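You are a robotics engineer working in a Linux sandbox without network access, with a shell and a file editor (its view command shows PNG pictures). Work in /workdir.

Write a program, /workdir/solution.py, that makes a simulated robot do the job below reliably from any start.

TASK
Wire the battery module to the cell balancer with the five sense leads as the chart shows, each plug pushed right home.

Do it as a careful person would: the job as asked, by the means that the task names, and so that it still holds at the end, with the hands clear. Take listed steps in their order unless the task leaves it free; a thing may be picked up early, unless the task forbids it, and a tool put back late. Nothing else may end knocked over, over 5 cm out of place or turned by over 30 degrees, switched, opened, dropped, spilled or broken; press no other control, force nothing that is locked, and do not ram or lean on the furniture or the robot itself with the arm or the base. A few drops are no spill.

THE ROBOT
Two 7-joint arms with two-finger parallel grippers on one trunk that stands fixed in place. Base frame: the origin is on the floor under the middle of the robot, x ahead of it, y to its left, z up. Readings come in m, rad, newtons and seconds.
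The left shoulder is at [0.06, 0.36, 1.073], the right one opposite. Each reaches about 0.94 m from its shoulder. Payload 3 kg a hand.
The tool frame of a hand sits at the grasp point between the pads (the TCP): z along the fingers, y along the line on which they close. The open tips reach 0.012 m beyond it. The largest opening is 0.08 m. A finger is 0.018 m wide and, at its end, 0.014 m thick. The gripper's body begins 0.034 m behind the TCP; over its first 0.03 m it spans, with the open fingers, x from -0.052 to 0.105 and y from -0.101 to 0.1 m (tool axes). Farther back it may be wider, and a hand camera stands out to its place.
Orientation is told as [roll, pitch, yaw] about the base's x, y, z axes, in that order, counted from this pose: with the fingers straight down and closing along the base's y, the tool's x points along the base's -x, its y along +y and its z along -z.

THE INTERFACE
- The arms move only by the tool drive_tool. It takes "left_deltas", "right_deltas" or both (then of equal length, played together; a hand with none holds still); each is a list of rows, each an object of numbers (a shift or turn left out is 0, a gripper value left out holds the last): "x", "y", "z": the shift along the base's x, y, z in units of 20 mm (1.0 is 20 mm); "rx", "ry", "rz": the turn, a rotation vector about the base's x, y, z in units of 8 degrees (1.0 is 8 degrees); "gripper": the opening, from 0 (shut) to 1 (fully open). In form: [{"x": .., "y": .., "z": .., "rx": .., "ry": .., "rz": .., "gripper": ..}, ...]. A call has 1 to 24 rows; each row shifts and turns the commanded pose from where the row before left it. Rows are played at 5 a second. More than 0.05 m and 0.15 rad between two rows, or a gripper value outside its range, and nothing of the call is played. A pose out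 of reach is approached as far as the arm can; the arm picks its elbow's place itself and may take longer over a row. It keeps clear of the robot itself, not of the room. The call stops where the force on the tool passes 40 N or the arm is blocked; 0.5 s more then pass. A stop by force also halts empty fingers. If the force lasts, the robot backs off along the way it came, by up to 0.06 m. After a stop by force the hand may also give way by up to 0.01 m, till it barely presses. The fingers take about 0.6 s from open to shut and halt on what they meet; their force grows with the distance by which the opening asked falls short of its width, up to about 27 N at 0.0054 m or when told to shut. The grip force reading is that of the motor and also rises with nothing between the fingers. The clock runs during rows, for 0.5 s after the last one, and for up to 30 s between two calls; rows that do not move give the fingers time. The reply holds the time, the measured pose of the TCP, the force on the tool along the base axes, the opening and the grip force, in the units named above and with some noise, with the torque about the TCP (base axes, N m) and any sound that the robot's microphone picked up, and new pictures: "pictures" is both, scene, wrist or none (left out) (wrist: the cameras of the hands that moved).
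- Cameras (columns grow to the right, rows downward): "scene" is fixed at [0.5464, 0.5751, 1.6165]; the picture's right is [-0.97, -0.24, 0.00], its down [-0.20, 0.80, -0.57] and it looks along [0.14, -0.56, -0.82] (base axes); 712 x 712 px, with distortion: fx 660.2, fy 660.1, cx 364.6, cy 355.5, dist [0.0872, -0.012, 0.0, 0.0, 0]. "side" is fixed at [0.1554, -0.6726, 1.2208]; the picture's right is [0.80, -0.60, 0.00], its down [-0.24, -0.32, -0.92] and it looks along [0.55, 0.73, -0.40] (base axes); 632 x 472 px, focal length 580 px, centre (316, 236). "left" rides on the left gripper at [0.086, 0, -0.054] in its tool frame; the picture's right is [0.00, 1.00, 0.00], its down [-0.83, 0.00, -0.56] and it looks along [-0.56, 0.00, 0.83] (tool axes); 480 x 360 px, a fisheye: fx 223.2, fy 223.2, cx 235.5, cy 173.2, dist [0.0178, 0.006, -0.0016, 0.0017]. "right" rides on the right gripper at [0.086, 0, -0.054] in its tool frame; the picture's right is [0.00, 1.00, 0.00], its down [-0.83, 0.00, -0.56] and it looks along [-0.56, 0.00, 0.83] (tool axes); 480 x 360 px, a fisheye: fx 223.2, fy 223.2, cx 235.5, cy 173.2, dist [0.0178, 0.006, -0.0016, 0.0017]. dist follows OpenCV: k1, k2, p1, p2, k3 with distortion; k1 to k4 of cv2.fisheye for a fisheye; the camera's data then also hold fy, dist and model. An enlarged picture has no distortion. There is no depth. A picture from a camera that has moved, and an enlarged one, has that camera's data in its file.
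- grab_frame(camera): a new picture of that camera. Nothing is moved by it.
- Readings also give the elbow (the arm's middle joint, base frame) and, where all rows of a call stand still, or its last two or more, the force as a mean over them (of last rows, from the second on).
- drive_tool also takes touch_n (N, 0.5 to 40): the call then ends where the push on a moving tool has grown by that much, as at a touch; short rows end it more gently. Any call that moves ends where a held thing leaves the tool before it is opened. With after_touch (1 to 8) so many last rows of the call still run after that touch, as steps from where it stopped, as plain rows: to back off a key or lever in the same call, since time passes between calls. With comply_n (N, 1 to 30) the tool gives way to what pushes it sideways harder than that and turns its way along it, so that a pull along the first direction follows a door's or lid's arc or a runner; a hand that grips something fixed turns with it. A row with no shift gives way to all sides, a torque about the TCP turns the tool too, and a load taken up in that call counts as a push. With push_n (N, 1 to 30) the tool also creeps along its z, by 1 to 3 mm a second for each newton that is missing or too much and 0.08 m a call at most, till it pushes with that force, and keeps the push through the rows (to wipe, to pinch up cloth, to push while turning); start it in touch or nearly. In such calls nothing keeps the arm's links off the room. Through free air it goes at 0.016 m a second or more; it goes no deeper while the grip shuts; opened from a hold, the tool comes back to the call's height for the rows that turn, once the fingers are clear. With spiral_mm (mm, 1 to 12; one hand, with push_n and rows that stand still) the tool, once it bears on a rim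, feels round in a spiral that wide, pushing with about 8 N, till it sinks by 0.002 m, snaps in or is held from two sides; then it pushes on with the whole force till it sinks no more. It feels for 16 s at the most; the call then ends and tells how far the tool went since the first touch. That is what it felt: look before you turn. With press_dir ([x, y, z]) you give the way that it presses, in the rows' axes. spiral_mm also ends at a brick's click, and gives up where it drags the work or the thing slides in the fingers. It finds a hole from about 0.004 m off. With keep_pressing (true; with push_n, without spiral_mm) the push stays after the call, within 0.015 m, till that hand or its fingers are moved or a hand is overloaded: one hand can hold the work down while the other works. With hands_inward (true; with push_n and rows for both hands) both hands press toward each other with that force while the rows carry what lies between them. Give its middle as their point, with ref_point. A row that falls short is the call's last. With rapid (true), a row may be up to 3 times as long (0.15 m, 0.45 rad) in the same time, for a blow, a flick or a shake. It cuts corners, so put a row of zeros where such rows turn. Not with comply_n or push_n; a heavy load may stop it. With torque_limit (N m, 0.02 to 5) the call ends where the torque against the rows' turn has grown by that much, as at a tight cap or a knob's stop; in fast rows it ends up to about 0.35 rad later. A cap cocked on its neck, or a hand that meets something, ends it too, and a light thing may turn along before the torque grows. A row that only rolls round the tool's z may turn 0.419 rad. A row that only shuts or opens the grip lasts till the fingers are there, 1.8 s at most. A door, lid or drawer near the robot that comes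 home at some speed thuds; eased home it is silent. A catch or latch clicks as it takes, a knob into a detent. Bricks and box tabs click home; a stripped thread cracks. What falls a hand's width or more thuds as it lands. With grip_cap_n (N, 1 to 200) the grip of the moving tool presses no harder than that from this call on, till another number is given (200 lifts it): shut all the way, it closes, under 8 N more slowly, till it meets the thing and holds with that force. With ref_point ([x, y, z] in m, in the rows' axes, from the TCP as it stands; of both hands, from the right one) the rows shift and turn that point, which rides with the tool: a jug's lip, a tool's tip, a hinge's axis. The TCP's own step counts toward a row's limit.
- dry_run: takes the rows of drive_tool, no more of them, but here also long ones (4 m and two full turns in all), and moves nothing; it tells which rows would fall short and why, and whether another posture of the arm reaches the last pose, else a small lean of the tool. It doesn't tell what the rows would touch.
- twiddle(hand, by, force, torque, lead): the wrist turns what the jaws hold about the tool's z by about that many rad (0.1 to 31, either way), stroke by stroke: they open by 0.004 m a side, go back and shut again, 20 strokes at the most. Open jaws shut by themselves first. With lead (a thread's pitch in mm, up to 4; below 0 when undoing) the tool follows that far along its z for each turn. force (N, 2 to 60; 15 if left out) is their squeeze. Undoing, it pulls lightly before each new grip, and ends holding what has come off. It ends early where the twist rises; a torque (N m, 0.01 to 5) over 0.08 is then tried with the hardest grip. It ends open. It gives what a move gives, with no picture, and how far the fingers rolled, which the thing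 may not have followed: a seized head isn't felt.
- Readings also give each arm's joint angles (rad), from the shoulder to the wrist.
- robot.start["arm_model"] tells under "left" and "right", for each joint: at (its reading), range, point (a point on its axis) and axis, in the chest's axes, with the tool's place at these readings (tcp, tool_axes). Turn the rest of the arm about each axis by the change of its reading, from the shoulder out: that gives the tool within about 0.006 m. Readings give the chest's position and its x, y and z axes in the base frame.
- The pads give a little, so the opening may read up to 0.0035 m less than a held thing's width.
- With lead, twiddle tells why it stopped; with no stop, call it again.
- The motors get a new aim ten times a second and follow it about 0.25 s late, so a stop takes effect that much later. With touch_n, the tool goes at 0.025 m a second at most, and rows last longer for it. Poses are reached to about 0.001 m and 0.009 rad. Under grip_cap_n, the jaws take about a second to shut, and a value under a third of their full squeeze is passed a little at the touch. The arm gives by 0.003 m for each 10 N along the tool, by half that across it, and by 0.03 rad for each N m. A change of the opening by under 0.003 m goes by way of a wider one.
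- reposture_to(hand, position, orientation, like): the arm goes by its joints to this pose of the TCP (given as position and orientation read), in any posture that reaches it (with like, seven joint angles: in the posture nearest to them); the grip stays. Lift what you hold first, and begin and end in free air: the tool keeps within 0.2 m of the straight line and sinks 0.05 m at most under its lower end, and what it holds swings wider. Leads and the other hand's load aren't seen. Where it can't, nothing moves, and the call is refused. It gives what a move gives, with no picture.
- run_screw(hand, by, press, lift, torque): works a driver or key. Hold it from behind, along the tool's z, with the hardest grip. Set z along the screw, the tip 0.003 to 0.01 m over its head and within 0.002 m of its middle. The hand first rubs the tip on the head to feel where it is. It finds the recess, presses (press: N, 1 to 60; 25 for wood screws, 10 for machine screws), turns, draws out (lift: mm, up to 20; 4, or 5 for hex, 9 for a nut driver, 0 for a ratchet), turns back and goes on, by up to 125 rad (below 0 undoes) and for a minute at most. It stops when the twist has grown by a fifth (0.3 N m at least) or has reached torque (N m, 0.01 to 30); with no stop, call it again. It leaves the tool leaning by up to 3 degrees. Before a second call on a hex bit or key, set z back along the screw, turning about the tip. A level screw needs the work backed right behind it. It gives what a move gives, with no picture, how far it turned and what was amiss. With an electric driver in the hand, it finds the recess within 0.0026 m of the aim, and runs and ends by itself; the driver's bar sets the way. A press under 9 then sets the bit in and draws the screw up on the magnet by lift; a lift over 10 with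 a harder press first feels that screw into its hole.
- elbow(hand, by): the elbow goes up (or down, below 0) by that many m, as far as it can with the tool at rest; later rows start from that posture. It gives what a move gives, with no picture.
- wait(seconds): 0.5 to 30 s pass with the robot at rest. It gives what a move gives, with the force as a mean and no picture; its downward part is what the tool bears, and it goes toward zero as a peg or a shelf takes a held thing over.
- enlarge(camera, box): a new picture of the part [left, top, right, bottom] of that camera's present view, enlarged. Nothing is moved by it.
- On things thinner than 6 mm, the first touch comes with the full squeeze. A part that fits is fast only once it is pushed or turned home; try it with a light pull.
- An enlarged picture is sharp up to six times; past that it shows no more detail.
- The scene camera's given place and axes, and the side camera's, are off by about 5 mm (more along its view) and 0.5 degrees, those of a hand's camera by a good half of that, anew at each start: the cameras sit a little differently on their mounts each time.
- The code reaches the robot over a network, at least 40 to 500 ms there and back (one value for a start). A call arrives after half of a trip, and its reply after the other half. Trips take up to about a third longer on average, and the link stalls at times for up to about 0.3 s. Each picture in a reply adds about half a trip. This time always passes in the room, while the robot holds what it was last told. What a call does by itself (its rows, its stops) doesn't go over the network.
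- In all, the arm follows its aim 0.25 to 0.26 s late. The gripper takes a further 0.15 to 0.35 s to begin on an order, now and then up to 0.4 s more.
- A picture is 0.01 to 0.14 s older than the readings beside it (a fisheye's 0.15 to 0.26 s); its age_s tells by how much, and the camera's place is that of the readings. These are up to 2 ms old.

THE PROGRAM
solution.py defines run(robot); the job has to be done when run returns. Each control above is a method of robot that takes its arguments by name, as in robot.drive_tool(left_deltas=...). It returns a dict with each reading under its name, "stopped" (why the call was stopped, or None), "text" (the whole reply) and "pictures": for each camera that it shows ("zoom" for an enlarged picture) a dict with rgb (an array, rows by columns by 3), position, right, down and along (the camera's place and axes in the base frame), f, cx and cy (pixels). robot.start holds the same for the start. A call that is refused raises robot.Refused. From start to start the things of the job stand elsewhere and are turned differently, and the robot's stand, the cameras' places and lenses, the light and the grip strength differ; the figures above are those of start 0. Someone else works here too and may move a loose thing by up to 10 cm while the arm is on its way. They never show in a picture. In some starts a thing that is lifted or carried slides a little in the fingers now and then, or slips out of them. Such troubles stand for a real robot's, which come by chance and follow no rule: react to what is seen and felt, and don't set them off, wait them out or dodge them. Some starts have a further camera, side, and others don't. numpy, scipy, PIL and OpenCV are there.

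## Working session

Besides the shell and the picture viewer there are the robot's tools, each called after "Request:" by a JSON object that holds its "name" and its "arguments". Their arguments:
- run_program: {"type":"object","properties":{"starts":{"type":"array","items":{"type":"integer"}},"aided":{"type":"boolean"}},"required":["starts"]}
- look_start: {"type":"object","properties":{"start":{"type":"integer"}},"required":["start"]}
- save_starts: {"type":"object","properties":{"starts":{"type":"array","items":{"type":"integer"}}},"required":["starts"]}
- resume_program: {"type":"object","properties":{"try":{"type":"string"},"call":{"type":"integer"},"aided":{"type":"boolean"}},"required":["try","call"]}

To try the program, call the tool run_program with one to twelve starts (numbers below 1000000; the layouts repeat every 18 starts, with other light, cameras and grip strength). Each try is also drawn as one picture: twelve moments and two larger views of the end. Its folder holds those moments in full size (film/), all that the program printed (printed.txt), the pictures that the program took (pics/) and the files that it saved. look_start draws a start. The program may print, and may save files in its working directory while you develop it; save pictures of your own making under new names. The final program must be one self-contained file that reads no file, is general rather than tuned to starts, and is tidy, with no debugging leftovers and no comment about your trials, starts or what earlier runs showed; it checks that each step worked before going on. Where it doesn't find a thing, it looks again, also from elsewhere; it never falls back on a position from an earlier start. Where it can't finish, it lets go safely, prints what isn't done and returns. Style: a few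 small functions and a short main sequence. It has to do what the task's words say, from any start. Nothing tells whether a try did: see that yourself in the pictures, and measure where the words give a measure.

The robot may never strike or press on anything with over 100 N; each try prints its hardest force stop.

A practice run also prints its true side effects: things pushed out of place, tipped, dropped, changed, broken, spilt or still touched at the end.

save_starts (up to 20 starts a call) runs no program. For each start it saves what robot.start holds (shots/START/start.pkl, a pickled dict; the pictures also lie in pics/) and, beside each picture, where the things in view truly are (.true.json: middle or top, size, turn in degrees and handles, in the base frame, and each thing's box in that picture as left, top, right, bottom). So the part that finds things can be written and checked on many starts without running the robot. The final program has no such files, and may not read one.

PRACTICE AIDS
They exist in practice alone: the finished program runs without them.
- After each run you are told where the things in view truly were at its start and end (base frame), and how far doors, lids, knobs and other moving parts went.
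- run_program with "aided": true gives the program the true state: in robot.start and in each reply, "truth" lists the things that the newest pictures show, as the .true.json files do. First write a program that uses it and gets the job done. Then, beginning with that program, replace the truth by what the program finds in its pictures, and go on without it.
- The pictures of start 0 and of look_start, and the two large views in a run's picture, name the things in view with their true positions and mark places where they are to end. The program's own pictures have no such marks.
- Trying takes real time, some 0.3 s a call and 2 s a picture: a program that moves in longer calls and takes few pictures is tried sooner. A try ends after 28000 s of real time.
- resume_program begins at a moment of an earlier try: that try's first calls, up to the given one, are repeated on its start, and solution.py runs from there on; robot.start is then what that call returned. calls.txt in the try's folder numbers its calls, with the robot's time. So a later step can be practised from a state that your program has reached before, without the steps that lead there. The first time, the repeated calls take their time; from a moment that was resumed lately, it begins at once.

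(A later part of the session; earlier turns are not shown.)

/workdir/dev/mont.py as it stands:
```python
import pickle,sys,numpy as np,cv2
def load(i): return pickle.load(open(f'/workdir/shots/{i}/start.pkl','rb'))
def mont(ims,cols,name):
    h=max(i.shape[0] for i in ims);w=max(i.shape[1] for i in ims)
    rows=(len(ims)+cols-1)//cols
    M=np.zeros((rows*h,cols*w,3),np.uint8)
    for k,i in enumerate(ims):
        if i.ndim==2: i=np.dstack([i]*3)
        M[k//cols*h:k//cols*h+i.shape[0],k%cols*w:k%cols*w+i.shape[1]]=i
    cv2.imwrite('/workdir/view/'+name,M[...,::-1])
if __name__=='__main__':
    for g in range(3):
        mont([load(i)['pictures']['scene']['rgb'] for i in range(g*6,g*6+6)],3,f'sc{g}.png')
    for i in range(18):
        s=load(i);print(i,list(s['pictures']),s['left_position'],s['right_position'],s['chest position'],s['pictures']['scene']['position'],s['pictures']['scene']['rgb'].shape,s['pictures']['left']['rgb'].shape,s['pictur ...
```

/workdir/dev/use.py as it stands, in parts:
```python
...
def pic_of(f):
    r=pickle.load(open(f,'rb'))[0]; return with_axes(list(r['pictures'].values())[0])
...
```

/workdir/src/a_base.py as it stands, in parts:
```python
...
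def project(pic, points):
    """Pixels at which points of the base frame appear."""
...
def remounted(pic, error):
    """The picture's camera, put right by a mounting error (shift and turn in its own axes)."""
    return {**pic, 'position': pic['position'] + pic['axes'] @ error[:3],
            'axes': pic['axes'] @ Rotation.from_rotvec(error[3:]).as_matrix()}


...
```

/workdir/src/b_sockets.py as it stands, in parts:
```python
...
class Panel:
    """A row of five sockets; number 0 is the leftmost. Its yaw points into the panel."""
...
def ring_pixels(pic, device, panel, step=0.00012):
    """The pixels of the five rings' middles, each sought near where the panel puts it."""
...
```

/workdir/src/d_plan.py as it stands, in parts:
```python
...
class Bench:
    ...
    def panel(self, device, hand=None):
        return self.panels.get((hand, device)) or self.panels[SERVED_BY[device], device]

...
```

```bash
cd /workdir; cat src/a_base.py src/b_sockets.py
```

```text
"""Wire the battery module to the cell balancer with the five sense leads.

A hand's place is written [x, y, z, yaw, tilt], angles in degrees. At yaw 0 the hand faces along +x
with its camera behind it; tilt swings the fingers from straight down toward the way it faces.
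"""
import re
from collections import Counter
from contextlib import suppress
from dataclasses import dataclass, field, replace
from functools import lru_cache
from itertools import product

import cv2
import numpy as np
from scipy import ndimage, optimize
from scipy.spatial.transform import Rotation

COLOURS = ('black', 'white', 'yellow', 'blue', 'red')
HANDS = ('left', 'right')
SIDE = {'left': 1, 'right': -1}
OTHER = {'left': 'right', 'right': 'left'}
SERVES = {'left': 'module', 'right': 'balancer'}
SERVED_BY = {device: hand for hand, device in SERVES.items()}
LABEL = {'module': 'B', 'balancer': 'IN '}
UP = np.array([0.0, 0.0, 1.0])
DOWN = np.diag([-1.0, 1.0, -1.0])
CUBE = np.array([[x, y, z] for x in (-.5, .5) for y in (-.5, .5) for z in (-.5, .5)])

# Sizes of the parts (m)
PITCH, RING, SOCKET_HEIGHT = 0.040, 0.009, 0.050
BODY = np.array([0.030, 0.012, 0.014])     # a plug's body: length, width, height
PIN, ROUND, LEAD = 0.014, 0.0015, 0.545
SLEEVE = np.array([[x, r * np.cos(a), r * np.sin(a)] for x, r in ((-0.015, 0.0026), (-0.024, 0.0013))
                   for a in np.arange(6) * np.pi / 3])
MAT = np.array([0.78, 1.0, 0.77])          # the bench mat's colour in neutral light
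SHAPES = {                                 # boxes round each device, from its middle socket (x leads into it)
    'module': [((0, -0.11, -0.05), (0.03, 0.11, 0.035)), ((0.03, -0.157, -0.05), (0.21, 0.157, 0.18)),
               ((0.02, -0.16, -0.05), (0.21, 0.16, -0.04)), ((0.09, -0.19, -0.05), (0.15, 0.19, -0.045))],
    'balancer': [((0, -0.11, -0.05), (0.14, 0.11, 0.035)), ((0.02, -0.08, 0), (0.14, 0.08, 0.05)),
                 ((0.04, -0.135, -0.05), (0.1, 0.135, -0.045))]}

# The grasp
TILT = 18.0
BEHIND = 0.005                             # the TCP takes the body this far behind its middle
TIP_GAP = 0.0045                           # fingertips stop above leads that lie on the bench
OPENING = 0.022
STRAIGHT, ASKEW = 0.0145, 0.042            # the most that the opening reads with a plug held so
TWISTS = (0, 15, -15, 28, -28)             # the shutting fingers turn a plug straight by this much
PLUGGING = [(twist, TILT, -BEHIND) for twist in TWISTS]
CARRYING = PLUGGING + [(turn + twist, tilt, shift) for twist in TWISTS for shift in (0.004, 0.011)
                       for turn, tilt in ((0, 0), (0, -20), (0, -32), (180, 18), (180, 27), (0, -42))]
CARRYING += [(turn + twist, tilt, shift) for tilt in (18, 26) for twist in (52, -52, 62, -62)    # by two corners
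             for turn, shift in ((0, -0.004), (180, 0.004))]

# The robot. A view is a hand's place from a middle socket: back, outward, up, yaw outward, tilt.
PANEL_VIEWS = ((0.1, 0.07, 0.095, -35, 18), (0.1, -0.035, 0.095, 25, 18), (0.09, 0.03, 0.19, 0, -3))
LOOKOUTS = ((0.18, 0.1, 0.14, 0, 10), (0.08, 0.02, 0.2, 0, -14), (0.15, 0.24, 0.15, -25, 0))
SHOULDER = np.array([0.06, 0.36, 1.073])
HAND_BOXES = [((-0.028, -0.101, -0.11), (0.028, 0.101, -0.034)), ((-0.052, -0.02, -0.08), (-0.028, 0.02, -0.04)),
              ((0.03, -0.014, -0.068), (0.1, 0.014, -0.04)), ((-0.05, -0.05, -0.22), (0.05, 0.05, -0.11))]


class Trouble(Exception):
    """A step that did not work."""


def heading(yaw):
    return np.array([np.cos(np.radians(yaw)), np.sin(np.radians(yaw)), 0.0])


def frame(yaw, rise=0.0):
    """Axes (as columns) of a thing that points along yaw, its nose raised by rise."""
    (c, s, _), (level, up, _) = heading(yaw), heading(rise)
    return np.array([[c * level, -s, -c * up], [s * level, c, -s * up], [up, 0, level]])


def wrap(angle):
    return (angle + 180) % 360 - 180


@dataclass
class Solid:
    """An upright box between two corners, which are given from an origin and along a yaw."""
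    origin: np.ndarray
    yaw: float
    low: tuple
    high: tuple

    def local(self, points):
        return (points - self.origin) @ frame(self.yaw)

    def distance(self, points):
        beyond = np.maximum(self.low - self.local(points), self.local(points) - self.high)
        return np.linalg.norm(beyond.clip(0), axis=-1) + beyond.max(-1).clip(max=0)

    def hides(self, eye, points, pad=0.003):
        eye, rays = self.local(eye), self.local(points) - self.local(eye) + 1e-12
        near, far = (np.subtract(self.low, pad) - eye) / rays, (np.add(self.high, pad) - eye) / rays
        return np.minimum(near, far).max(-1).clip(0) < np.maximum(near, far).min(-1).clip(max=1)


# ---------------------------------------------------------------- cameras

def project(pic, points):
    """Pixels at which points of the base frame appear."""
    x, y, z = np.moveaxis((points - pic['position']) @ pic['axes'], -1, 0)
    if pic.get('model') == 'fisheye':
        r = np.hypot(x, y) + 1e-12
        t = np.arctan2(r, z)
        scale = t * np.polyval([*pic['dist'][::-1], 1], t * t) / r
    else:
        scale = 1 / np.maximum(z, 1e-3)
    return np.stack([pic['cx'] + pic['f'] * x * scale, pic['cy'] + pic.get('fy', pic['f']) * y * scale], -1)


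def sample(pic, image, points):
    """Values of an image at the pixels where the points appear (0 outside it)."""
    uv = project(pic, points).astype(np.float32)
    flat = cv2.remap(image, uv.reshape(len(uv), -1, 2), None, cv2.INTER_LINEAR)
    return flat.reshape(uv.shape[:-1] + image.shape[2:])


def remounted(pic, error):
    """The picture's camera, put right by a mounting error (shift and turn in its own axes)."""
    return {**pic, 'position': pic['position'] + pic['axes'] @ error[:3],
            'axes': pic['axes'] @ Rotation.from_rotvec(error[3:]).as_matrix()}


def with_axes(pic):
    return {**pic, 'axes': np.column_stack([pic['right'], pic['down'], pic['along']])}


# ---------------------------------------------------------------- the robot

class Rig:
    """The robot, its newest readings and what is known of its hand cameras."""

    def __init__(self, robot):
        self.robot, self.now, self.sounds = robot, robot.start, set()
        self.error = {hand: np.zeros(6) for hand in HANDS}
        self.aim = {hand: self.pose(hand) for hand in HANDS}
        self.mount = {}
        for hand in HANDS:
            pic, (position, axes) = with_axes(robot.start['pictures'][hand]), self.pose(hand)
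            self.mount[hand] = {**pic, 'position': (pic['position'] - position) @ axes, 'axes': axes.T @ pic['axes']}

    def pose(self, hand):
        turn = Rotation.from_euler('xyz', self.now[hand + '_orientation']).as_matrix()
        return np.array(self.now[hand + '_position']), turn @ DOWN

    def place(self, hand):
        position, axes = self.pose(hand)
        yaw, _, pitch = Rotation.from_matrix(axes @ DOWN).as_euler('ZXY', degrees=True)
        return np.array([*position, yaw, -pitch])

    def width(self, hand):
        return self.now[hand + '_gripper_width']

    def holds_plug(self, hand, widest=STRAIGHT):
        return self.now[hand + '_gripper_force'] > 12 and 0.009 < self.width(hand) < widest

    def heard(self, sound):
        """Whether there was such a sound since this was last asked."""
        heard, self.sounds = sound in self.sounds, self.sounds - {sound}
        return heard

    def drive(self, rows, **options):
        self.now = self.robot.drive_tool(**{hand + '_deltas': r for hand, r in rows.items()}, **options)
        self.sounds.update(*(re.findall('[a-z]+', line) for line in re.findall('heard:(.*)', self.now['text'])))
        if self.now['stopped'] or 'push_n' in options:
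            self.aim.update({hand: self.pose(hand) for hand in rows})
        return self.now['stopped']

    def rows(self, hand, route, step):
        """Rows that take the hand from where it is through the places of the route."""
        (position, axes), start, rows = self.aim[hand], self.place(hand), []
        for goal in np.array(route, float):
            way = goal - start
            if rows and not way.any():
                continue
            count = int(np.ceil(max(np.linalg.norm(way[:3]) / step, np.linalg.norm(way[3:]) / 8.2, 1)))
            for at in np.linspace(start, goal, count + 1)[1:]:
                new = frame(*at[3:]) @ DOWN
                shift, turn = at[:3] - position, Rotation.from_matrix(new @ axes.T).as_rotvec(degrees=True)
                parts = int(max(np.linalg.norm(shift) / 0.0495, np.linalg.norm(turn) / 8.55)) + 1
                row = np.r_[shift / 0.02, turn / 8] / parts
                rows += [dict(zip(('x', 'y', 'z', 'rx', 'ry', 'rz'), row.tolist())) for _ in range(parts)]
                position, axes = at[:3], new
            start = goal
        self.aim[hand] = position, axes
        return rows

    def move(self, routes, opening=None, step=0.03, rest=0, **options):
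        """Play a route for each hand named, then rest for some rows. Returns why it stopped, or None."""
        rows = {hand: self.rows(hand, route, step) for hand, route in routes.items()}
        count = max(map(len, rows.values())) + rest
        for own in rows.values():
            own += [{} for _ in range(count - len(own))]
            if opening is not None:
                own[0]['gripper'] = opening / 0.08
        for first in range(0, count, 24):
            stopped = self.drive({hand: own[first:first + 24] for hand, own in rows.items()}, **options)
            if stopped:
                return stopped
        for hand in routes:
            if np.linalg.norm(self.aim[hand][0] - self.pose(hand)[0]) > 0.004:
                self.aim[hand] = self.pose(hand)
        return None

    def go(self, hand, *route, **options):
        """Move one hand through free air and make sure that it got there."""
        stopped = self.move({hand: route}, **options)
        miss = self.place(hand) - route[-1]
        if stopped or np.linalg.norm(miss[:3]) > 0.015 or max(abs(wrap(miss[3:]))) > 4:
            raise Trouble(f'the {hand} hand did not reach its place ({stopped})')

    def settle(self, hand, place):
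        """Close what is left of the way to a place."""
        for _ in range(2):
            miss = self.place(hand) - place
            if np.linalg.norm(miss[:3]) > 0.0012 or max(abs(wrap(miss[3:]))) > 1:
                self.aim[hand] = self.pose(hand)
                self.go(hand, place, rest=1)

    def grip(self, hand, opening, **options):
        self.drive({hand: [{'gripper': opening / 0.08}]}, **options)

    def look(self, hand, points=None, margin=0.0):
        """A picture by the hand's camera; with points, one enlarged round them by a margin (m)."""
        if points is None:
            pic = self.robot.grab_frame(camera=hand)['pictures'][hand]
        else:
            (position, axes), mount = self.pose(hand), self.mount[hand]
            camera = remounted({**mount, 'position': position + axes @ mount['position'],
                                'axes': axes @ mount['axes']}, self.error[hand])
            uv = project(camera, np.reshape(points, (-1, 3)))
            pad = margin * camera['f'] / np.linalg.norm(np.reshape(points, (-1, 3))[0] - camera['position'])
            size = np.array(mount['rgb'].shape[1::-1])
            low = np.clip(uv.min(0) - pad, 0, size - 40)
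            high = np.clip(uv.max(0) + pad, low + 40, size)
            pic = self.robot.enlarge(camera=hand, box=[int(v) for v in (*low, *high)])['pictures']['zoom']
        return remounted(with_axes(pic), self.error[hand])


# ---------------------------------------------------------------- sockets

@dataclass
class Panel:
    """A row of five sockets; number 0 is the leftmost. Its yaw points into the panel."""
    centre: np.ndarray
    yaw: float

    def socket(self, number):
        return self.centre + (2 - number) * PITCH * heading(self.yaw + 90)

    @property
    def sockets(self):
        return np.array([self.socket(number) for number in range(5)])


def ring_image(pic, device):
    """Brightness, signed so that the rings stand out: dark on the module, light on the balancer."""
    return (-1 if device == 'module' else 1) * np.log(pic['rgb'].astype(np.float32).mean(2) + 10)


def find_panel(pic, device, height=0.79, step=0.002):
    """The rough place of a row of five rings ahead of the camera, or None."""
    xs = pic['position'][0] + np.arange(0.12, 0.48, step)
    ys = pic['position'][1] + np.arange(-0.35, 0.35, step)
    grid = np.stack(np.meshgrid(xs, ys, [height], indexing='ij'), -1)[:, :, 0]
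    image = ring_image(pic, device)
    spokes = [np.array([0, np.cos(a), np.sin(a)]) * RING for a in np.arange(8) * np.pi / 4]
    contrast = [sample(pic, image, grid + 0.6 * s) - sample(pic, image, grid + 1.5 * s) for s in spokes]
    contrast = np.sort(contrast, 0)[:4].mean(0)
    best = (0.2, None)
    for yaw in range(-16, 17, 2):
        five = np.array([ndimage.shift(contrast, heading(yaw + 90)[:2] * k * PITCH / step, order=1)
                         for k in range(-2, 3)])
        score = (five.min(0) + five.mean(0)) / 2
        i, j = np.unravel_index(score.argmax(), score.shape)
        if score[i, j] > best[0]:
            best = (score[i, j], Panel(grid[i, j], yaw))
    return best[1]


def ring_pixels(pic, device, panel, step=0.00012):
    """The pixels of the five rings' middles, each sought near where the panel puts it."""
    span, inner = np.arange(-170, 171) * step, np.arange(-92, 93) * step
    radius = np.hypot(*np.meshgrid(inner, inner)) - RING
    template = (-radius * np.exp(-(radius / 0.0008) ** 2 / 2)).astype(np.float32)
    across, image, found = heading(panel.yaw + 90), ring_image(pic, device), []
    for socket in panel.sockets:
        grid = socket + span[:, None, None] * UP + span[None, :, None] * across
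        match = cv2.matchTemplate(sample(pic, image, grid), template, cv2.TM_CCOEFF)
        found.append(grid[92:-92, 92:-92][np.unravel_index(match.argmax(), match.shape)])
    return project(pic, np.array(found))


def fit_panel(pics, device, panel):
    """The panel and the camera's mounting error that explain all views, and the worst ring's miss (pixels).

    The arm is allowed a slight error of its own in each view.
    """
    def cameras(v):
        return [remounted(pic, v[4:10] + own) for pic, own in zip(pics, v[10:].reshape(-1, 6))]

    def misses(v):
        return np.ravel([project(pic, Panel(v[:3], v[3]).sockets) - uv for pic, uv in zip(cameras(v), seen)])

    spread = np.r_[0.002, 0.002, 0.003, [0.004] * 3, np.tile(np.repeat([0.0003, 0.0008], 3), len(pics))]
    v = np.r_[panel.centre, panel.yaw, 0 * spread]
    for _ in range(2):
        seen = [ring_pixels(pic, device, Panel(v[:3], v[3])) for pic in cameras(v)]
        v = optimize.least_squares(lambda v: np.r_[np.arcsinh(misses(v) / 0.1), v[4:] / spread], v,
                                   x_scale=np.r_[[0.001] * 3, 1, spread]).x
    return Panel(v[:3], v[3]), v[4:10], np.median(np.linalg.norm(misses(v).reshape(-1, 5, 2), axis=-1), 0).max()
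```

```bash
cd /workdir; cat src/e_act.py
```

```text
# ---------------------------------------------------------------- moving about

def raised(place, by):
    return place + [0, 0, by, 0, 0]


def travel(rig, bench, hand, goal, **options):
    """Go to a place over the leads, if need be by the lane before the devices; the other hand makes room."""
    lane, height = bench.front - 0.13, bench.top(hand) + 0.1
    start, end = rig.place(hand), np.array(goal)
    start[2], end[2] = max(start[2], height), max(end[2], height)
    route = [start, end]
    if min(clearance(at, OPENING, bench.solids()) for at in np.linspace(start, end, 12)[1:-1]) < 0.012:
        route[1:1] = [np.r_[min(at[0], lane), at[1:]] for at in route]
    aside = rig.place(OTHER[hand])
    if SIDE[hand] * (goal[1] - aside[1]) < 0.3:
        rig.go(OTHER[hand], [min(aside[0], lane - 0.05), goal[1] - SIDE[hand] * 0.36, *aside[2:]])
    rig.go(hand, *route, goal, **options)


def lookout(bench, hand, view=LOOKOUTS[0]):
    back, out, up, yaw, tilt = view
    return np.array([*bench.panel(SERVES[hand]).centre + [-back, SIDE[hand] * out, up], SIDE[hand] * yaw, tilt])


def survey(rig, bench):
    """Both hands look over their halves of the bench for loose plugs; from elsewhere too, if one is missing."""
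    bench.views, sightings = [], []
    for view in LOOKOUTS:
        for hand in HANDS:
            if np.linalg.norm(rig.place(hand)[:3] - lookout(bench, hand, view)[:3]) > 0.01:
                with suppress(Trouble):
                    travel(rig, bench, hand, lookout(bench, hand, view), rest=1)
        for hand in HANDS:
            pic = coloured(rig.look(hand))
            middle = np.array([bench.front - 0.06, pic['position'][1], bench.top(hand)])
            sightings += [(np.linalg.norm(plug.centre - pic['position']), plug)
                          for plug in find_plugs(pic, middle, (0.44, 0.7), bench.solids())]
            bench.views.append(pic)
        bench.loose = []
        for _, plug in sorted(sightings, key=lambda sighting: sighting[0]):
            if all(other.colour != plug.colour or np.linalg.norm(other.centre - plug.centre) > 0.03
                   for other in bench.loose):
                bench.loose.append(plug)
        bench.ends = open_ends(bench)
        if sum(plug.mismatch < 0.22 for plug in bench.ends.values()) + len(bench.home) == 10:
            break
    bench.last.update({socket: plug.centre for socket, plug in bench.ends.items()})


# ---------------------------------------------------------------- measuring the devices

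def measure_panels(rig, bench, devices):
    """Each hand named views its device from three sides, which also tells how its camera is mounted.
    Returns whether the views agree."""
    pics, mismatches = {hand: [] for hand in devices}, []
    for back, out, up, yaw, tilt in PANEL_VIEWS:
        rig.move({hand: [[*bench.panel(device).centre + [-back, SIDE[hand] * out, up], SIDE[hand] * yaw, tilt]]
                  for hand, device in devices.items()}, rest=2)
        for hand, device in devices.items():
            rig.error[hand] = np.zeros(6)
            pics[hand].append(rig.look(hand, bench.panel(device).sockets, 0.025))
    for hand, device in devices.items():
        bench.panels[hand, device], rig.error[hand], mismatch = fit_panel(pics[hand], device, bench.panel(device))
        mismatches.append(mismatch)
    return max(mismatches) < 1


def locate_devices(rig, bench):
    """Find and measure both rows of sockets. Where the right hand falls short, the left one helps out."""
    for x, y in (0.59, 0.12), (0.55, 0.25), (0.55, -0.02):
        rig.move({hand: [[x, y + SIDE[hand] * 0.2, 0.93, 0, 22]] for hand in HANDS}, rest=1, opening=OPENING)
        bench.panels = {(hand, device): find_panel(rig.look(hand), device) for hand, device in SERVES.items()}
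        if not all(bench.panels.values()) or not measure_panels(rig, bench, SERVES):
            continue
        if 'right' in hands_for(bench, 'balancer', 0):
            return
        rig.go('right', lookout(bench, 'right') - [0, 0.2, 0, 0, 0])
        if measure_panels(rig, bench, {'left': 'balancer'}):
            return
    raise Trouble('the sockets were not found')


def look_at_chart(rig, bench):
    x, y, z = bench.panel('balancer').centre
    for aside, up in (-0.03, 0.3), (-0.15, 0.34), (0.06, 0.38):
        travel(rig, bench, 'right', np.array([x - 0.16, y + aside, z + up, 0, 35]), rest=1)
        bench.chart = read_chart(rig.look('right', [x + 0.26, y, z + 0.11], 0.3))
        if bench.chart:
            return
    raise Trouble('the chart could not be read')


# ---------------------------------------------------------------- handling plugs

def check_held(rig, hand, widest=ASKEW):
    if not rig.holds_plug(hand, widest):
        raise Trouble('the plug is not in the fingers as it should be')


def look_closely(rig, bench, plug, grasp):
    """The plug as it is seen from two sides."""
    hand, above = grasp.hand, raised(grasp.place, 0.08)
    across = min((heading(above[3] + turn) for turn in (90, -90)), key=lambda way: way[0])
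    pics = []
    for place in (above + [*0.06 * across + 0.03 * UP, 0, -8], above):
        travel(rig, bench, hand, place, opening=grasp.opening, rest=2)
        pics.append(coloured(rig.look(hand, plug.centre, 0.06)))
    seen = pin_down(pics, plug, bench.top(hand), bench.solids())
    if seen is None:
        raise Trouble('the plug is no longer where it was')
    return seen


def grip_seated(rig, bench, grasp):
    """Close the hand on a plug in its socket. Tells whether it is there."""
    travel(rig, bench, grasp.hand, raised(grasp.place, 0.03), opening=grasp.opening, rest=1)
    rig.move({grasp.hand: [grasp.place]}, touch_n=6)
    rig.grip(grasp.hand, 0)
    return rig.holds_plug(grasp.hand)


def unplug(rig, bench, socket, grasp):
    if grip_seated(rig, bench, grasp):
        rig.go(grasp.hand, grasp.place - [*0.04 * heading(grasp.place[3]), 0, 0], step=0.005)
    bench.home.discard(socket)
    check_held(rig, grasp.hand)
    return grasp


def pick(rig, bench, socket, grasp, styles):
    """Take the plug meant for a socket and lift it. Returns the grasp as made."""
    if socket in bench.home:
        return unplug(rig, bench, socket, grasp)
    hand, plug = grasp.hand, bench.ends[socket]
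    seen = look_closely(rig, bench, plug, grasp)
    if seen.cover > 0.06 and socket not in bench.covered:
        bench.covered.add(socket)
        raise Trouble('a lead lies over the plug')
    bench.covered.discard(socket)
    bench.loose = [other for other in bench.loose if other is not plug]
    grasp = next(grasps(bench, seen, hand, [grasp.style, *styles]), None)
    if grasp is None:
        raise Trouble('there is no room for the hand at the plug')
    travel(rig, bench, hand, raised(grasp.place, 0.018), opening=grasp.opening, rest=1)
    rig.settle(hand, raised(grasp.place, 0.018))
    rig.move({hand: [grasp.place]}, touch_n=6)
    if rig.place(hand)[2] > grasp.place[2] + 0.004:
        raise Trouble('something lies under the fingers')
    rig.grip(hand, 0)
    check_held(rig, hand)
    rig.go(hand, raised(grasp.place, 0.02), grasp.place + [*0.06 * UP - 0.012 * heading(seen.yaw), 0, 0])
    check_held(rig, hand)
    turn = 180 * round(grasp.turn / 180)
    askew = min(abs(grasp.turn - turn), np.interp(rig.width(hand), [0.013, 0.0256, 0.031], [0, 34, 62]))
    return replace(grasp, turn=turn + np.copysign(askew, grasp.turn - turn))


def lay_down(rig, bench, hand, place):
    travel(rig, bench, hand, raised(place, 0.02))
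    check_held(rig, hand)
    rig.move({hand: [raised(place, 0.0005)]}, touch_n=4)
    let_go(rig, hand)


def let_go(rig, hand):
    rig.grip(hand, np.clip(rig.width(hand) + 0.011, OPENING, 0.05))
    rig.move({hand: [raised(rig.place(hand), 0.05)]})


def put_down(rig, bench, hand):
    """Lower whatever the hand still holds, away from the devices, and let go."""
    if rig.holds_plug(hand, ASKEW):
        x, y, z, yaw, tilt = rig.place(hand)
        x = min(x, bench.front - 0.13)
        rig.move({hand: [[x, y, z, yaw, tilt], [x, y, bench.top(hand) + grasp_height(tilt), yaw, tilt]]}, touch_n=5)
    let_go(rig, hand)


def shift(rig, bench, socket, grasp):
    """Move a plug to a spot where it can be taken for plugging; tug the far one clear of its neighbours."""
    far = bench.ends.get(mate(socket))
    tug = 0.06 * bool(far and not near_devices(bench, far) and not direct_grasp(bench, far, mate(socket)))
    grasp = pick(rig, bench, socket, grasp, CARRYING)
    lay_down(rig, bench, grasp.hand, free_spot(bench, socket, grasp, far_end(bench, socket), tug))


def haul(rig, bench, socket, grasp):
    """Draw a hemmed-in plug away from the devices by the other end of its lead."""
    grasp = pick(rig, bench, socket, grasp, CARRYING)
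    route, anchor = haul_route(bench, grasp, far_end(bench, socket))
    travel(rig, bench, grasp.hand, route[0])
    rig.go(grasp.hand, route[1], step=0.025)
    bench.loose = [other for other in bench.loose if other is not bench.ends.get(mate(socket))]
    lay_down(rig, bench, grasp.hand, free_spot(bench, socket, grasp, anchor))


def look_in_hand(rig, bench, hand, socket):
    """Tip the held plug toward the mat before its socket and see how it lies in the fingers."""
    panel = bench.panel(socket[0], hand)
    travel(rig, bench, hand, np.array([*panel.socket(socket[1]) + [-0.14, 0, 0.05], panel.yaw, -12]), rest=1)
    check_held(rig, hand, STRAIGHT)
    place = rig.place(hand)
    usual = usual_hold(place, 90 * (rig.width(hand) > 0.012))
    return place, held_plug(rig.look(hand, usual.centre, 0.04), usual)


def press(rig, hand, panel, **options):
    """Push the held plug toward the panel. Tells whether it has snapped in."""
    rig.drive({hand: [{}] * (2 if options else 8)}, push_n=18, press_dir=heading(panel.yaw).tolist(), **options)
    return rig.heard('snap')


def insert(rig, hand, panel, number, hold):
    """Feel the pin into its socket and push it home; if it binds, let it straighten in a slack grip."""
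    rig.go(hand, raised(socket_place(panel, number, 0.04, hold), 0.03), socket_place(panel, number, 0.028, hold), rest=1)
    check_held(rig, hand)
    rig.sounds.discard('snap')
    home = press(rig, hand, panel, spiral_mm=5)
    gap = (socket_place(panel, number, 0, hold) - rig.place(hand))[:3] @ heading(panel.yaw)
    if not home and gap < 0.0125:
        rig.grip(hand, 0, grip_cap_n=3)
        rig.move({hand: [socket_place(panel, number, gap - 0.001)]})
        rig.grip(hand, 0, grip_cap_n=200)
        home = press(rig, hand, panel, spiral_mm=2) or press(rig, hand, panel)
    if not home:
        rig.go(hand, rig.place(hand) - [*0.03 * heading(panel.yaw), 0, 0])
    return home


def plug_in(rig, bench, socket, grasp):
    hand, (device, number) = grasp.hand, socket
    grasp = pick(rig, bench, socket, grasp, PLUGGING)
    for _ in range(2):
        if insert(rig, hand, bench.panel(device, hand), number, look_in_hand(rig, bench, hand, socket)):
            bench.home.add(socket)
            bench.last.pop(socket, None)
            return let_go(rig, hand)
    lay_down(rig, bench, hand, free_spot(bench, socket, grasp, far_end(bench, socket)))
    raise Trouble('the plug did not go home')


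def gaps(rig, bench, device):
    """How much farther than the others each plug of a device stands out, as seen from straight above."""
    hand, found = hands_for(bench, device, 0)[0], {}
    panel = bench.panel(device, hand)
    with suppress(Trouble):
        travel(rig, bench, hand, np.array([*panel.centre + [-0.032, 0, 0.175], SIDE[hand] * 90, 0]), rest=2)
    pic = coloured(rig.look(hand, panel.sockets - [0.02, 0, 0], 0.04))
    pic['maps']['black'] = np.maximum(pic['maps']['black'], pic['maps']['white'])    # it glares from this side
    for number in (n for d, n in bench.home if d == device):
        seated = Plug(bench.chart[number], panel.socket(number) - BODY[0] / 2 * heading(panel.yaw), panel.yaw)
        seen = best_fit([pic], [replace(seated, roll=roll) for roll in (0, 60, -60)],
                        [0.005, 0.001, 0.0002, 1, 1, 20], bench.devices, worst=0.42)
        gap = (seated.centre - seen.centre) @ heading(panel.yaw) if seen else PIN
        found[device, number] = gap + 0.0005 * (seated.colour == 'black') if gap > -0.004 else PIN
    usual = min(np.percentile(list(found.values()), 30), 0.003)
    return {socket: gap - usual for socket, gap in found.items()}


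def doubtful_plugs(rig, bench, limit):
    devices = sorted({device for device, _ in bench.home})
    return [socket for device in devices for socket, gap in gaps(rig, bench, device).items() if gap > limit]


def press_again(rig, bench, socket, grasp):
    """Push a plug home once more, or note that it has come out."""
    if grip_seated(rig, bench, grasp):
        press(rig, grasp.hand, bench.panel(socket[0], grasp.hand))
    else:
        bench.home.discard(socket)
    let_go(rig, grasp.hand)


# ---------------------------------------------------------------- the job

def plugging_cost(bench, socket):
    """Leads with a plug between the devices or near them go first, before other leads come to lie over it;
    of a lead's two ends, the one that does not drag the other."""
    plug, side = bench.ends[socket], SIDE[SERVED_BY[socket[0]]]
    at = bench.panel(socket[0]).socket(socket[1])
    remote = [5 * SIDE[SERVED_BY[end[0]]] * (bench.ends[end].centre[1] - bench.middle) - 3 * bench.ends[end].centre[0]
              for end in (socket, mate(socket)) if end in bench.ends]
    others = [other for place, other in bench.ends.items() if place[0] == socket[0] and place != socket]
    ring = np.array([[0.024 * x, 0.014 * y, -0.005] for x, y, _ in map(heading, range(0, 360, 5))])
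    touched = sum(bench.shows(plug.colour, other.at(ring)).max() > 0.7 for other in others)
    fenced = sum(side * (other.centre[1] - at[1]) < 0.03 for other in others)
    taut = max(0, np.linalg.norm(far_end(bench, socket) - at + [0.06, 0, 0]) - (LEAD - 0.07))
    return 0.8 * min(remote) + 0.2 * remote[0] + 0.6 * touched + 0.6 * fenced + min(30 * taut, 3)


def near_devices(bench, plug):
    """Whether it is the devices, or the plugs in them, that keep a hand from taking a plug for plugging."""
    return clearance(np.array([*plug.at([-BEHIND, 0, 0.011]), plug.yaw, TILT]), OPENING, bench.solids(True)) < 0.006


def next_step(bench):
    """What to do now, as (action, socket, grasp), or None. Plugs near the devices are freed first. Then
    leads are plugged in whose ends both lie ready; what is covered or was tried before waits. A plug that
    cannot be got at in any other way is drawn out by its other end, even if that has to be unplugged."""
    ends, steps = bench.ends, []
    direct = {socket: direct_grasp(bench, plug, socket) for socket, plug in ends.items()}
    carry = {socket: direct[socket] or any_grasp(bench, plug) for socket, plug in ends.items()}
    hemmed = {socket for socket, plug in ends.items() if not direct[socket] and near_devices(bench, plug)}
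    for socket, plug in ends.items():
        far = mate(socket)
        if not carry[socket]:
            continue
        lost, x = far not in ends and far not in bench.home, far_end(bench, socket)[0]
        if lost or far in hemmed and not carry[far]:
            choices = [(haul, 20 if lost and x < bench.front - 0.08 else x + 0.015)]
        elif not direct[socket]:
            choices = [(shift, plug.centre[0] if socket in hemmed else 12)]
        else:
            choices = [] if far in bench.home or direct[far] else [(shift, 13)]
        if direct[socket]:
            choices.append((plug_in, plugging_cost(bench, socket) + (30 if choices else 7)))
        waits = max(ramp(plug.cover, 0.02, 0.1), socket in bench.covered)
        steps += [(cost + 10 * waits, action, socket, carry[socket]) for action, cost in choices]
    steps += [(30, haul, socket, seated_grasp(bench, socket)) for socket in bench.home if mate(socket) not in bench.home]
    return min(steps, key=lambda step: step[0] + 4 * bench.tries[step[1:3]])[1:] if steps else None


def attempt(rig, bench, action, socket, grasp):
    bench.tries[action, socket] += 1
    try:
        action(rig, bench, socket, grasp)
    except Trouble:
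        bench.failed[bench.chart[socket[1]], grasp.hand, grasp.style] += 1
        put_down(rig, bench, grasp.hand)


def wire_up(rig, bench):
    while len(bench.home) < 10 and sum(bench.tries.values()) < 60:
        if rig.heard('pop'):
            for socket in doubtful_plugs(rig, bench, 0.002):
                attempt(rig, bench, press_again, socket, seated_grasp(bench, socket))
        survey(rig, bench)
        step = next_step(bench)
        if step is None:
            return
        attempt(rig, bench, *step)


def check_and_mend(rig, bench):
    """Look at all plugs and see to those that may not be right home. Returns the sockets still in doubt."""
    doubts = doubtful_plugs(rig, bench, 0.0007)
    for remedy in press_again, plug_in, press_again:
        if not doubts:
            break
        for socket in doubts:
            attempt(rig, bench, remedy, socket, seated_grasp(bench, socket))
        wire_up(rig, bench)
        doubts = doubtful_plugs(rig, bench, 0.0013)
    return doubts


def stand_clear(rig):
    for hand in HANDS:
        let_go(rig, hand)
        rig.move({hand: [[0.55, *rig.place(hand)[1:3], 0, 0]]})


def run(robot):
    rig, bench, doubts = Rig(robot), Bench(), []
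    try:
        locate_devices(rig, bench)
        look_at_chart(rig, bench)
        wire_up(rig, bench)
        doubts = check_and_mend(rig, bench)
    except (Trouble, robot.Refused) as trouble:
        print('Stopped:', trouble)
    stand_clear(rig)
    undone = [LABEL[device] + str(number) for device, number in product(SHAPES, range(5))
              if (device, number) not in bench.home or (device, number) in doubts]
    print('Not plugged right home: ' + ', '.join(undone) if undone else 'All five leads are plugged in.')
```

```bash
cd /workdir; cat dev/t46.py; cat dev/use.py; cat dev/show.py; python3 dev/show.py a.png 3 runs/022_start305/p0{05,08,11,15,17,19}.pkl
```

```text
from rp import *
def one(run):
    d,L,bench,E,ns=load_run(run)
    out=[]
    for hand,dev in SERVES.items():
        n=[int(l.split()[0]) for l in L if f'enlarge {hand}' in l][:3]
        pics=[pic_of(f'{d}/p{k:03d}.pkl') for k in n]
        p=bench.panel(dev)
        for k in 0,1,-1:
            out.append(fit_panel(pics,dev,Panel(p.centre+[0.004,0.003+k*0.04,0],p.yaw+2))[2])
    print(run,np.array(out),flush=True)
if __name__=='__main__':
    from multiprocessing import Pool
    cv2.setNumThreads(1)
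    Pool(2).map(one,sys.argv[1:],1)
import sys,glob,json,pickle,time,os
sys.path.insert(0,'/workdir/dev')
from mont import mont
for f in sorted(glob.glob('/workdir/src/*.py')): exec(compile(open(f).read(),f,'exec'))
np.set_printoptions(precision=3,suppress=True,linewidth=200)
def pic_of(f):
    r=pickle.load(open(f,'rb'))[0]; return with_axes(list(r['pictures'].values())[0])
def truth(n):
    T={}
    for f in glob.glob(f'/workdir/shots/{n%18}/pics/*.true.json'):
        for t in json.load(open(f))['things']:
            if 'plug' in t['name']: T[(t['name'].split()[0],tuple(t['centre']))]=t
    return T
def NOTE(*a): print(*(f'{x.colour}{(x.centre*1e3).round(1)} y{x.yaw:.1f} p{x.rise:.1f} r{x.roll:.0f} c{x.cover:.2f} m{x.mismatch:.2f}' if isinstance(x, Plug) else x for x in a))
import sys,pickle,glob
sys.path.insert(0,'/workdir/dev')
from mont import mont
ims=[]
for f in sys.argv[3:]:
    r=pickle.load(open(f,'rb'))[0]
    ims+= [p['rgb'] for p in r['pictures'].values()]
mont(ims,int(sys.argv[2]),sys.argv[1])
```

View /workdir/view/a.png

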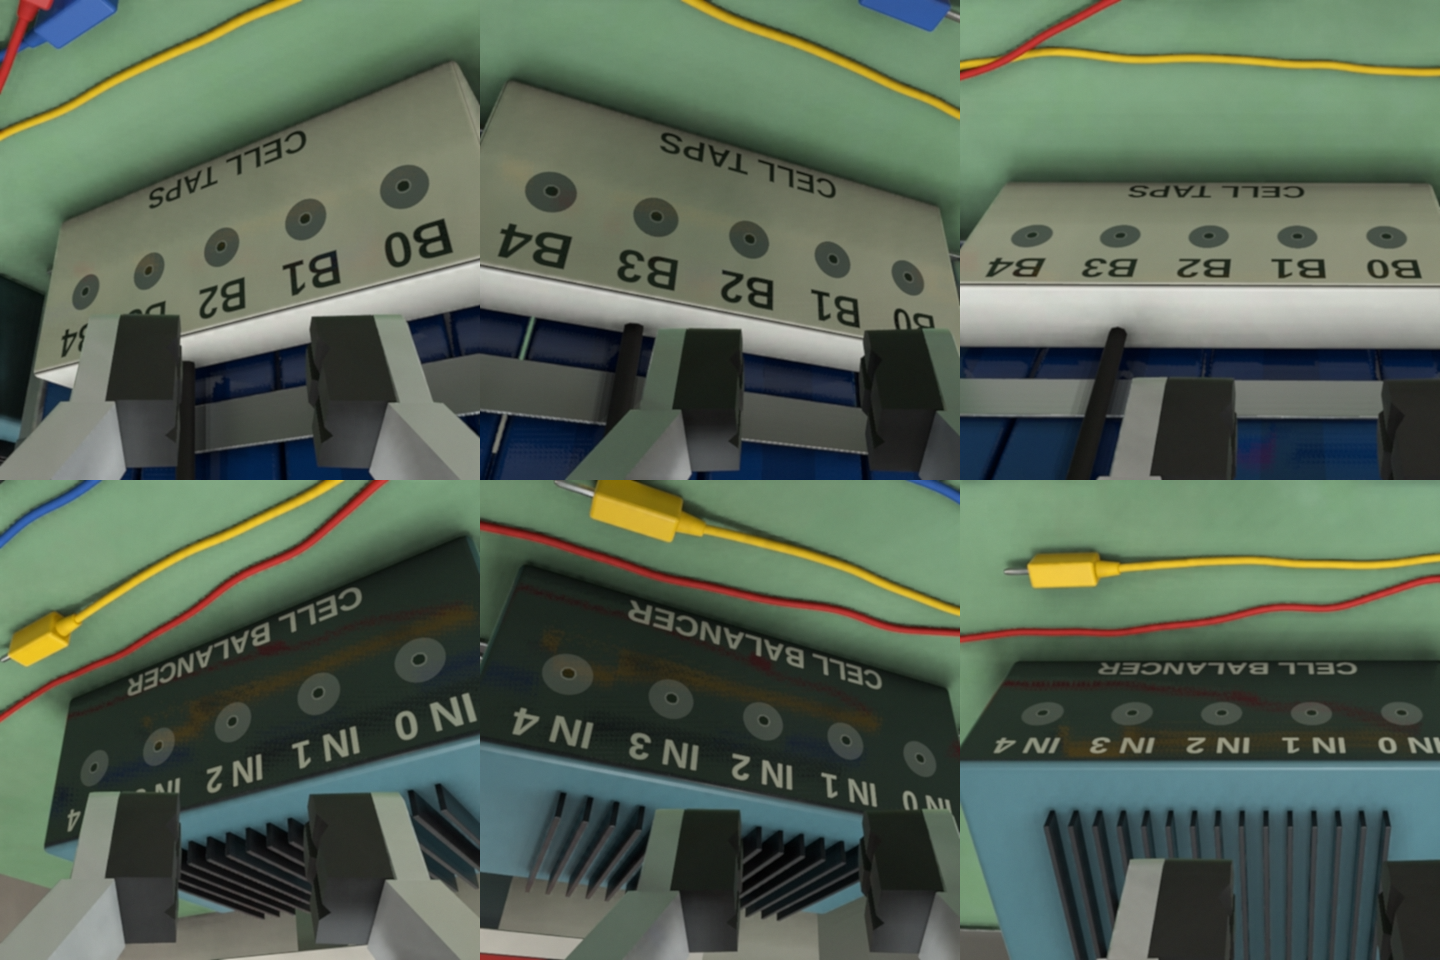

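```bash
cd /workdir; cat dev/tail.py | head -80; cat dev/rp.py; cat mk.sh
```

```text
np.set_printoptions(precision=4, suppress=True, linewidth=200)
_run = run
def NOTE(*a): SPY.note('#', *(f'{x.colour}{(x.centre*1e3).round(1)} y{x.yaw:.1f} p{x.rise:.1f} r{x.roll:.0f} c{x.cover:.2f} m{x.mismatch:.2f}' if isinstance(x, Plug) else x for x in a))
def after(name):
    def deco(hook):
        f = globals()[name]
        def g(*a, **k):
            r = f(*a, **k); hook(r, *a, **k); return r
        globals()[name] = g
    return deco
@after('best_fit')
def _(r, *a, **k): NOTE('fit', r)
@after('pin_down')
def _(r, pics, plug, *a):
    NOTE('guess', plug)
    if SPY.truth: SPY.note('# true', [(x['centre'], x['yaw'], x.get('tilt')) for x in SPY.truth if 'plug' in x['name'] and plug.colour in x['name'] and np.linalg.norm(x['centre'] - plug.centre) < 0.1])
@after('held_plug')
def _(seen, pic, usual):
    t = [(x['centre'], x.get('tilt')) for x in SPY.truth or [] if 'plug' in x['name'] and np.linalg.norm(x['centre'] - usual.centre) < 0.03]
    NOTE('held seen', ((seen.centre - usual.centre) @ frame(usual.yaw, usual.rise) * 1e3).round(1), round(seen.rise - usual.rise, 1),
         'true', [(((c - usual.at([0.002, 0, 0])) @ frame(usual.yaw, usual.rise) * 1e3).round(1), round(k - 90 - usual.rise, 1)) for c, k in t])
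@after('measure_panels')
def _(r, rig, bench, devices):
    for hand, device in devices.items(): NOTE(hand, device, bench.panels[hand, device], rig.error[hand] * 1e3, int(r))
@after('haul_route')
def _(r, *a): NOTE('haul', *r)
@after('insert')
def _(r, rig, hand, panel, number, hold): NOTE('depth', (rig.place(hand) - socket_place(panel, number, 0, hold)) * [1e3, 1e3, 1e3, 1, 1], r)
@after('gaps')
def _(r, *a): NOTE('gaps', {s[0][0] + str(s[1]): round(float(g) * 1e3, 1) for s, g in sorted(r.items())})
@after('press_again')
def _(r, rig, bench, s, g): NOTE('PRESSED', s, s in bench.home); SPY.count['press'] += 1
@after('next_step')
def _(r, bench):
    out = []
    for s, p in bench.ends.items():
        d = direct_grasp(bench, p, s)
        out.append(f'{s[0][0]}{s[1]}({1e3 * (bench.front - p.centre[0]):.0f},{1e3 * (p.centre[1] - bench.panel(s[0]).socket(s[1])[1]):.0f},{p.yaw:.0f}){d.style[0] if d else "c" if any_grasp(bench, p) else "X"}{"h" * (not d and bool(near_devices(bench, p)))}{"" if p.cover < 0.02 else f"/{p.cover:.2f}"}')
    NOTE('ends', *out)
    if r: NOTE('STEP', r[1], r[0].__name__, r[2].hand, r[2].style); SPY.count[r[0].__name__] += 1
def _init(self, *a): Exception.__init__(self, *a); NOTE('TROUBLE', *a); SPY.count['trouble'] += 1
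Trouble.__init__ = _init
def run(robot):
    global SPY
    SPY = Spy(robot)
    _run(SPY)
    print(dict(SPY.count))
"""replay of a run's surveys"""
from use import *
import re,ast
def load_run(run):
    d='/workdir/runs/'+run; L=open(d+'/log.txt').read().split('\n'); bench=Bench(); E={}
    for l in L:
        g=re.match(r'# (left|right) (\w+) Panel\(centre=array\(\[(.*?)\]\), yaw=(?:np.float64\()?(.*?)\)+ \[(.*?)\]',l)
        if g: bench.panels[g[1],g[2]]=Panel(np.array(g[3].split(','),float),float(g[4])); E[g[1]]=np.array(g[5].split(),float)/1e3
    bench.chart=list(COLOURS)
    ns=[int(l.split()[0]) for l,m in zip(L,L[1:]) if 'grab_frame left' in l and 'grab_frame right' in m][1:]
    return d,L,bench,E,ns
def survey_at(d,bench,E,n):
    rs=[pickle.load(open(f'{d}/p{k:03d}.pkl','rb'))[0] for k in (n,n+1)]
    T={}
    for r in rs:
        for t in r.get('truth') or []:
            if 'plug' in t['name']: T[t['name'].split()[0],tuple(t['centre'])]=t
    bench.home={(dv,k) for dv in SHAPES for k in range(5) if any(np.linalg.norm(np.array(c)-bench.panel(dv).socket(k))<0.022 for _,c in T)}
    return [remounted(with_axes(r['pictures'][h]),E[h]) for r,h in zip(rs,HANDS)],T
def one(run):
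    d,L,bench,E,ns=load_run(run); out=[]
    for n in ns:
        pics,T=survey_at(d,bench,E,n); seen=set(); line=[]
        for h,pic in zip(HANDS,pics):
            pic=coloured(pic)
            for p in find_plugs(pic,np.array([bench.front-0.06,pic['position'][1],bench.top(h)]),(0.44,0.7),bench.solids()):
                dd,k=min(((np.linalg.norm(np.array(k[1])[:2]-p.centre[:2]),k) for k in T if k[0]==p.colour),default=(1,None))
                if dd>0.02: line.append(f'FALSE {h[0]} {p.colour} {p.centre[:2]} m{p.mismatch:.2f} c{p.cover:.2f}')
                else:
                    seen.add(k); out.append((p.mismatch,p.cover))
        line+=[f'MISS {k[0]} {k[1]}' for k in T if k not in seen and k[1][2]<0.775 and not any(k2[0]==k[0] and np.linalg.norm(np.subtract(k2[1],k[1]))<0.004 for k2 in seen)]
        if line: print(run,n,' | '.join(line),flush=True)
    print(run,len(ns),'surveys; true mismatch',np.percentile(out,[50,90,97,100],axis=0).T,flush=True)
if __name__=='__main__':
    from multiprocessing import Pool
    cv2.setNumThreads(1)
    Pool(2).map(one,sys.argv[1:],1)
#!/bin/bash
cd /workdir; cat src/*.py dev/devwrap.py dev/tail.py $1 > solution.py; python3 -c "import ast;ast.parse(open('solution.py').read())"
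```

```bash
cd /workdir; cat > dev/t50.py <<'E'
from rp import *
src=open('/workdir/src/b_sockets.py').read() 
src=open('/workdir/src/a_base.py').read()+src
def fit_dbg(pics, device, panel):
    def cameras(v):
        return [remounted(pic, v[4:10] + own) for pic, own in zip(pics, v[10:].reshape(-1, 6))]
    def misses(v):
        return np.ravel([project(pic, Panel(v[:3], v[3]).sockets) - uv for pic, uv in zip(cameras(v), seen)])
    spread = np.r_[0.002, 0.002, 0.003, [0.004] * 3, np.tile(np.repeat([0.0003, 0.0008], 3), len(pics))]
    v = np.r_[panel.centre, panel.yaw, 0 * spread]
    for _ in range(2):
        seen = [ring_pixels(pic, device, Panel(v[:3], v[3])) for pic in cameras(v)]
        v = optimize.least_squares(lambda v: np.r_[np.arcsinh(misses(v) / 0.1), v[4:] / spread], v,
                                   x_scale=np.r_[[0.001] * 3, 1, spread]).x
    return Panel(v[:3], v[3]), v[4:10]*1e3, np.linalg.norm(misses(v).reshape(-1, 5, 2), axis=-1)
if __name__=='__main__':
  d='/workdir/runs/022_start305'
  for ns,dev,c in ((5,8,11),'module',.375),((6,9,12),'balancer',.075),((15,17,19),'balancer',.075),((34,36,38),'balancer',.075):
    pics=[pic_of(f'{d}/p{k:03d}.pkl') for k in ns]
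    print(*fit_dbg(pics,dev,Panel(np.array([.773,c,.79]),0)),sep='\n'); print([ (p['rgb'].shape,p['f']) for p in pics])
E
cd dev; python3 t50.py
```

```text
Panel(centre=array([0.773, 0.376, 0.791]), yaw=np.float64(0.13230945841140018))
[-3.397  1.067  1.051 -0.065 -6.1   -3.789]
[[0.016 0.008 0.023 0.065 0.072]
 [0.023 0.008 0.023 0.014 0.026]
 [0.202 0.061 0.043 0.012 0.032]]
[((480, 480, 3), 596.5), ((480, 480, 3), 556.6), ((480, 480, 3), 676.1)]
Panel(centre=array([0.773, 0.073, 0.79 ]), yaw=np.float64(-0.014934713519961887))
[-0.2    1.211  5.151 -0.044 -3.933 -3.518]
[[ 0.025  0.015  0.024  0.016 29.297]
 [ 0.008  0.02   0.006  0.068  0.051]
 [ 0.033  0.032  0.107  0.1    0.054]]
[((480, 480, 3), 650.8), ((480, 480, 3), 521.2), ((480, 480, 3), 680.5)]
Panel(centre=array([0.773, 0.076, 0.791]), yaw=np.float64(0.09412244855938064))
[-3.383  1.17   1.098  0.541 -5.7   -3.608]
[[ 0.005  0.005  0.005  0.002  0.008]
 [ 0.008  0.004  0.001  0.004  0.009]
 [20.155  0.003  0.008  0.005  0.007]]
[((480, 480, 3), 591.9), ((480, 480, 3), 560.7), ((480, 480, 3), 681.5)]
Panel(centre=array([0.773, 0.076, 0.79 ]), yaw=np.float64(0.2010253786352728))
[-3.848 -0.02   1.101 -1.748 -4.282 -5.182]
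[[33.274  0.032  0.029  0.213  0.081]
 [ 0.031  0.024  0.058  0.24   0.034]
 [20.135  0.081  0.086  0.015  0.027]]
[((480, 480, 3), 598.5), ((480, 480, 3), 560.0), ((480, 480, 3), 681.5)]
```

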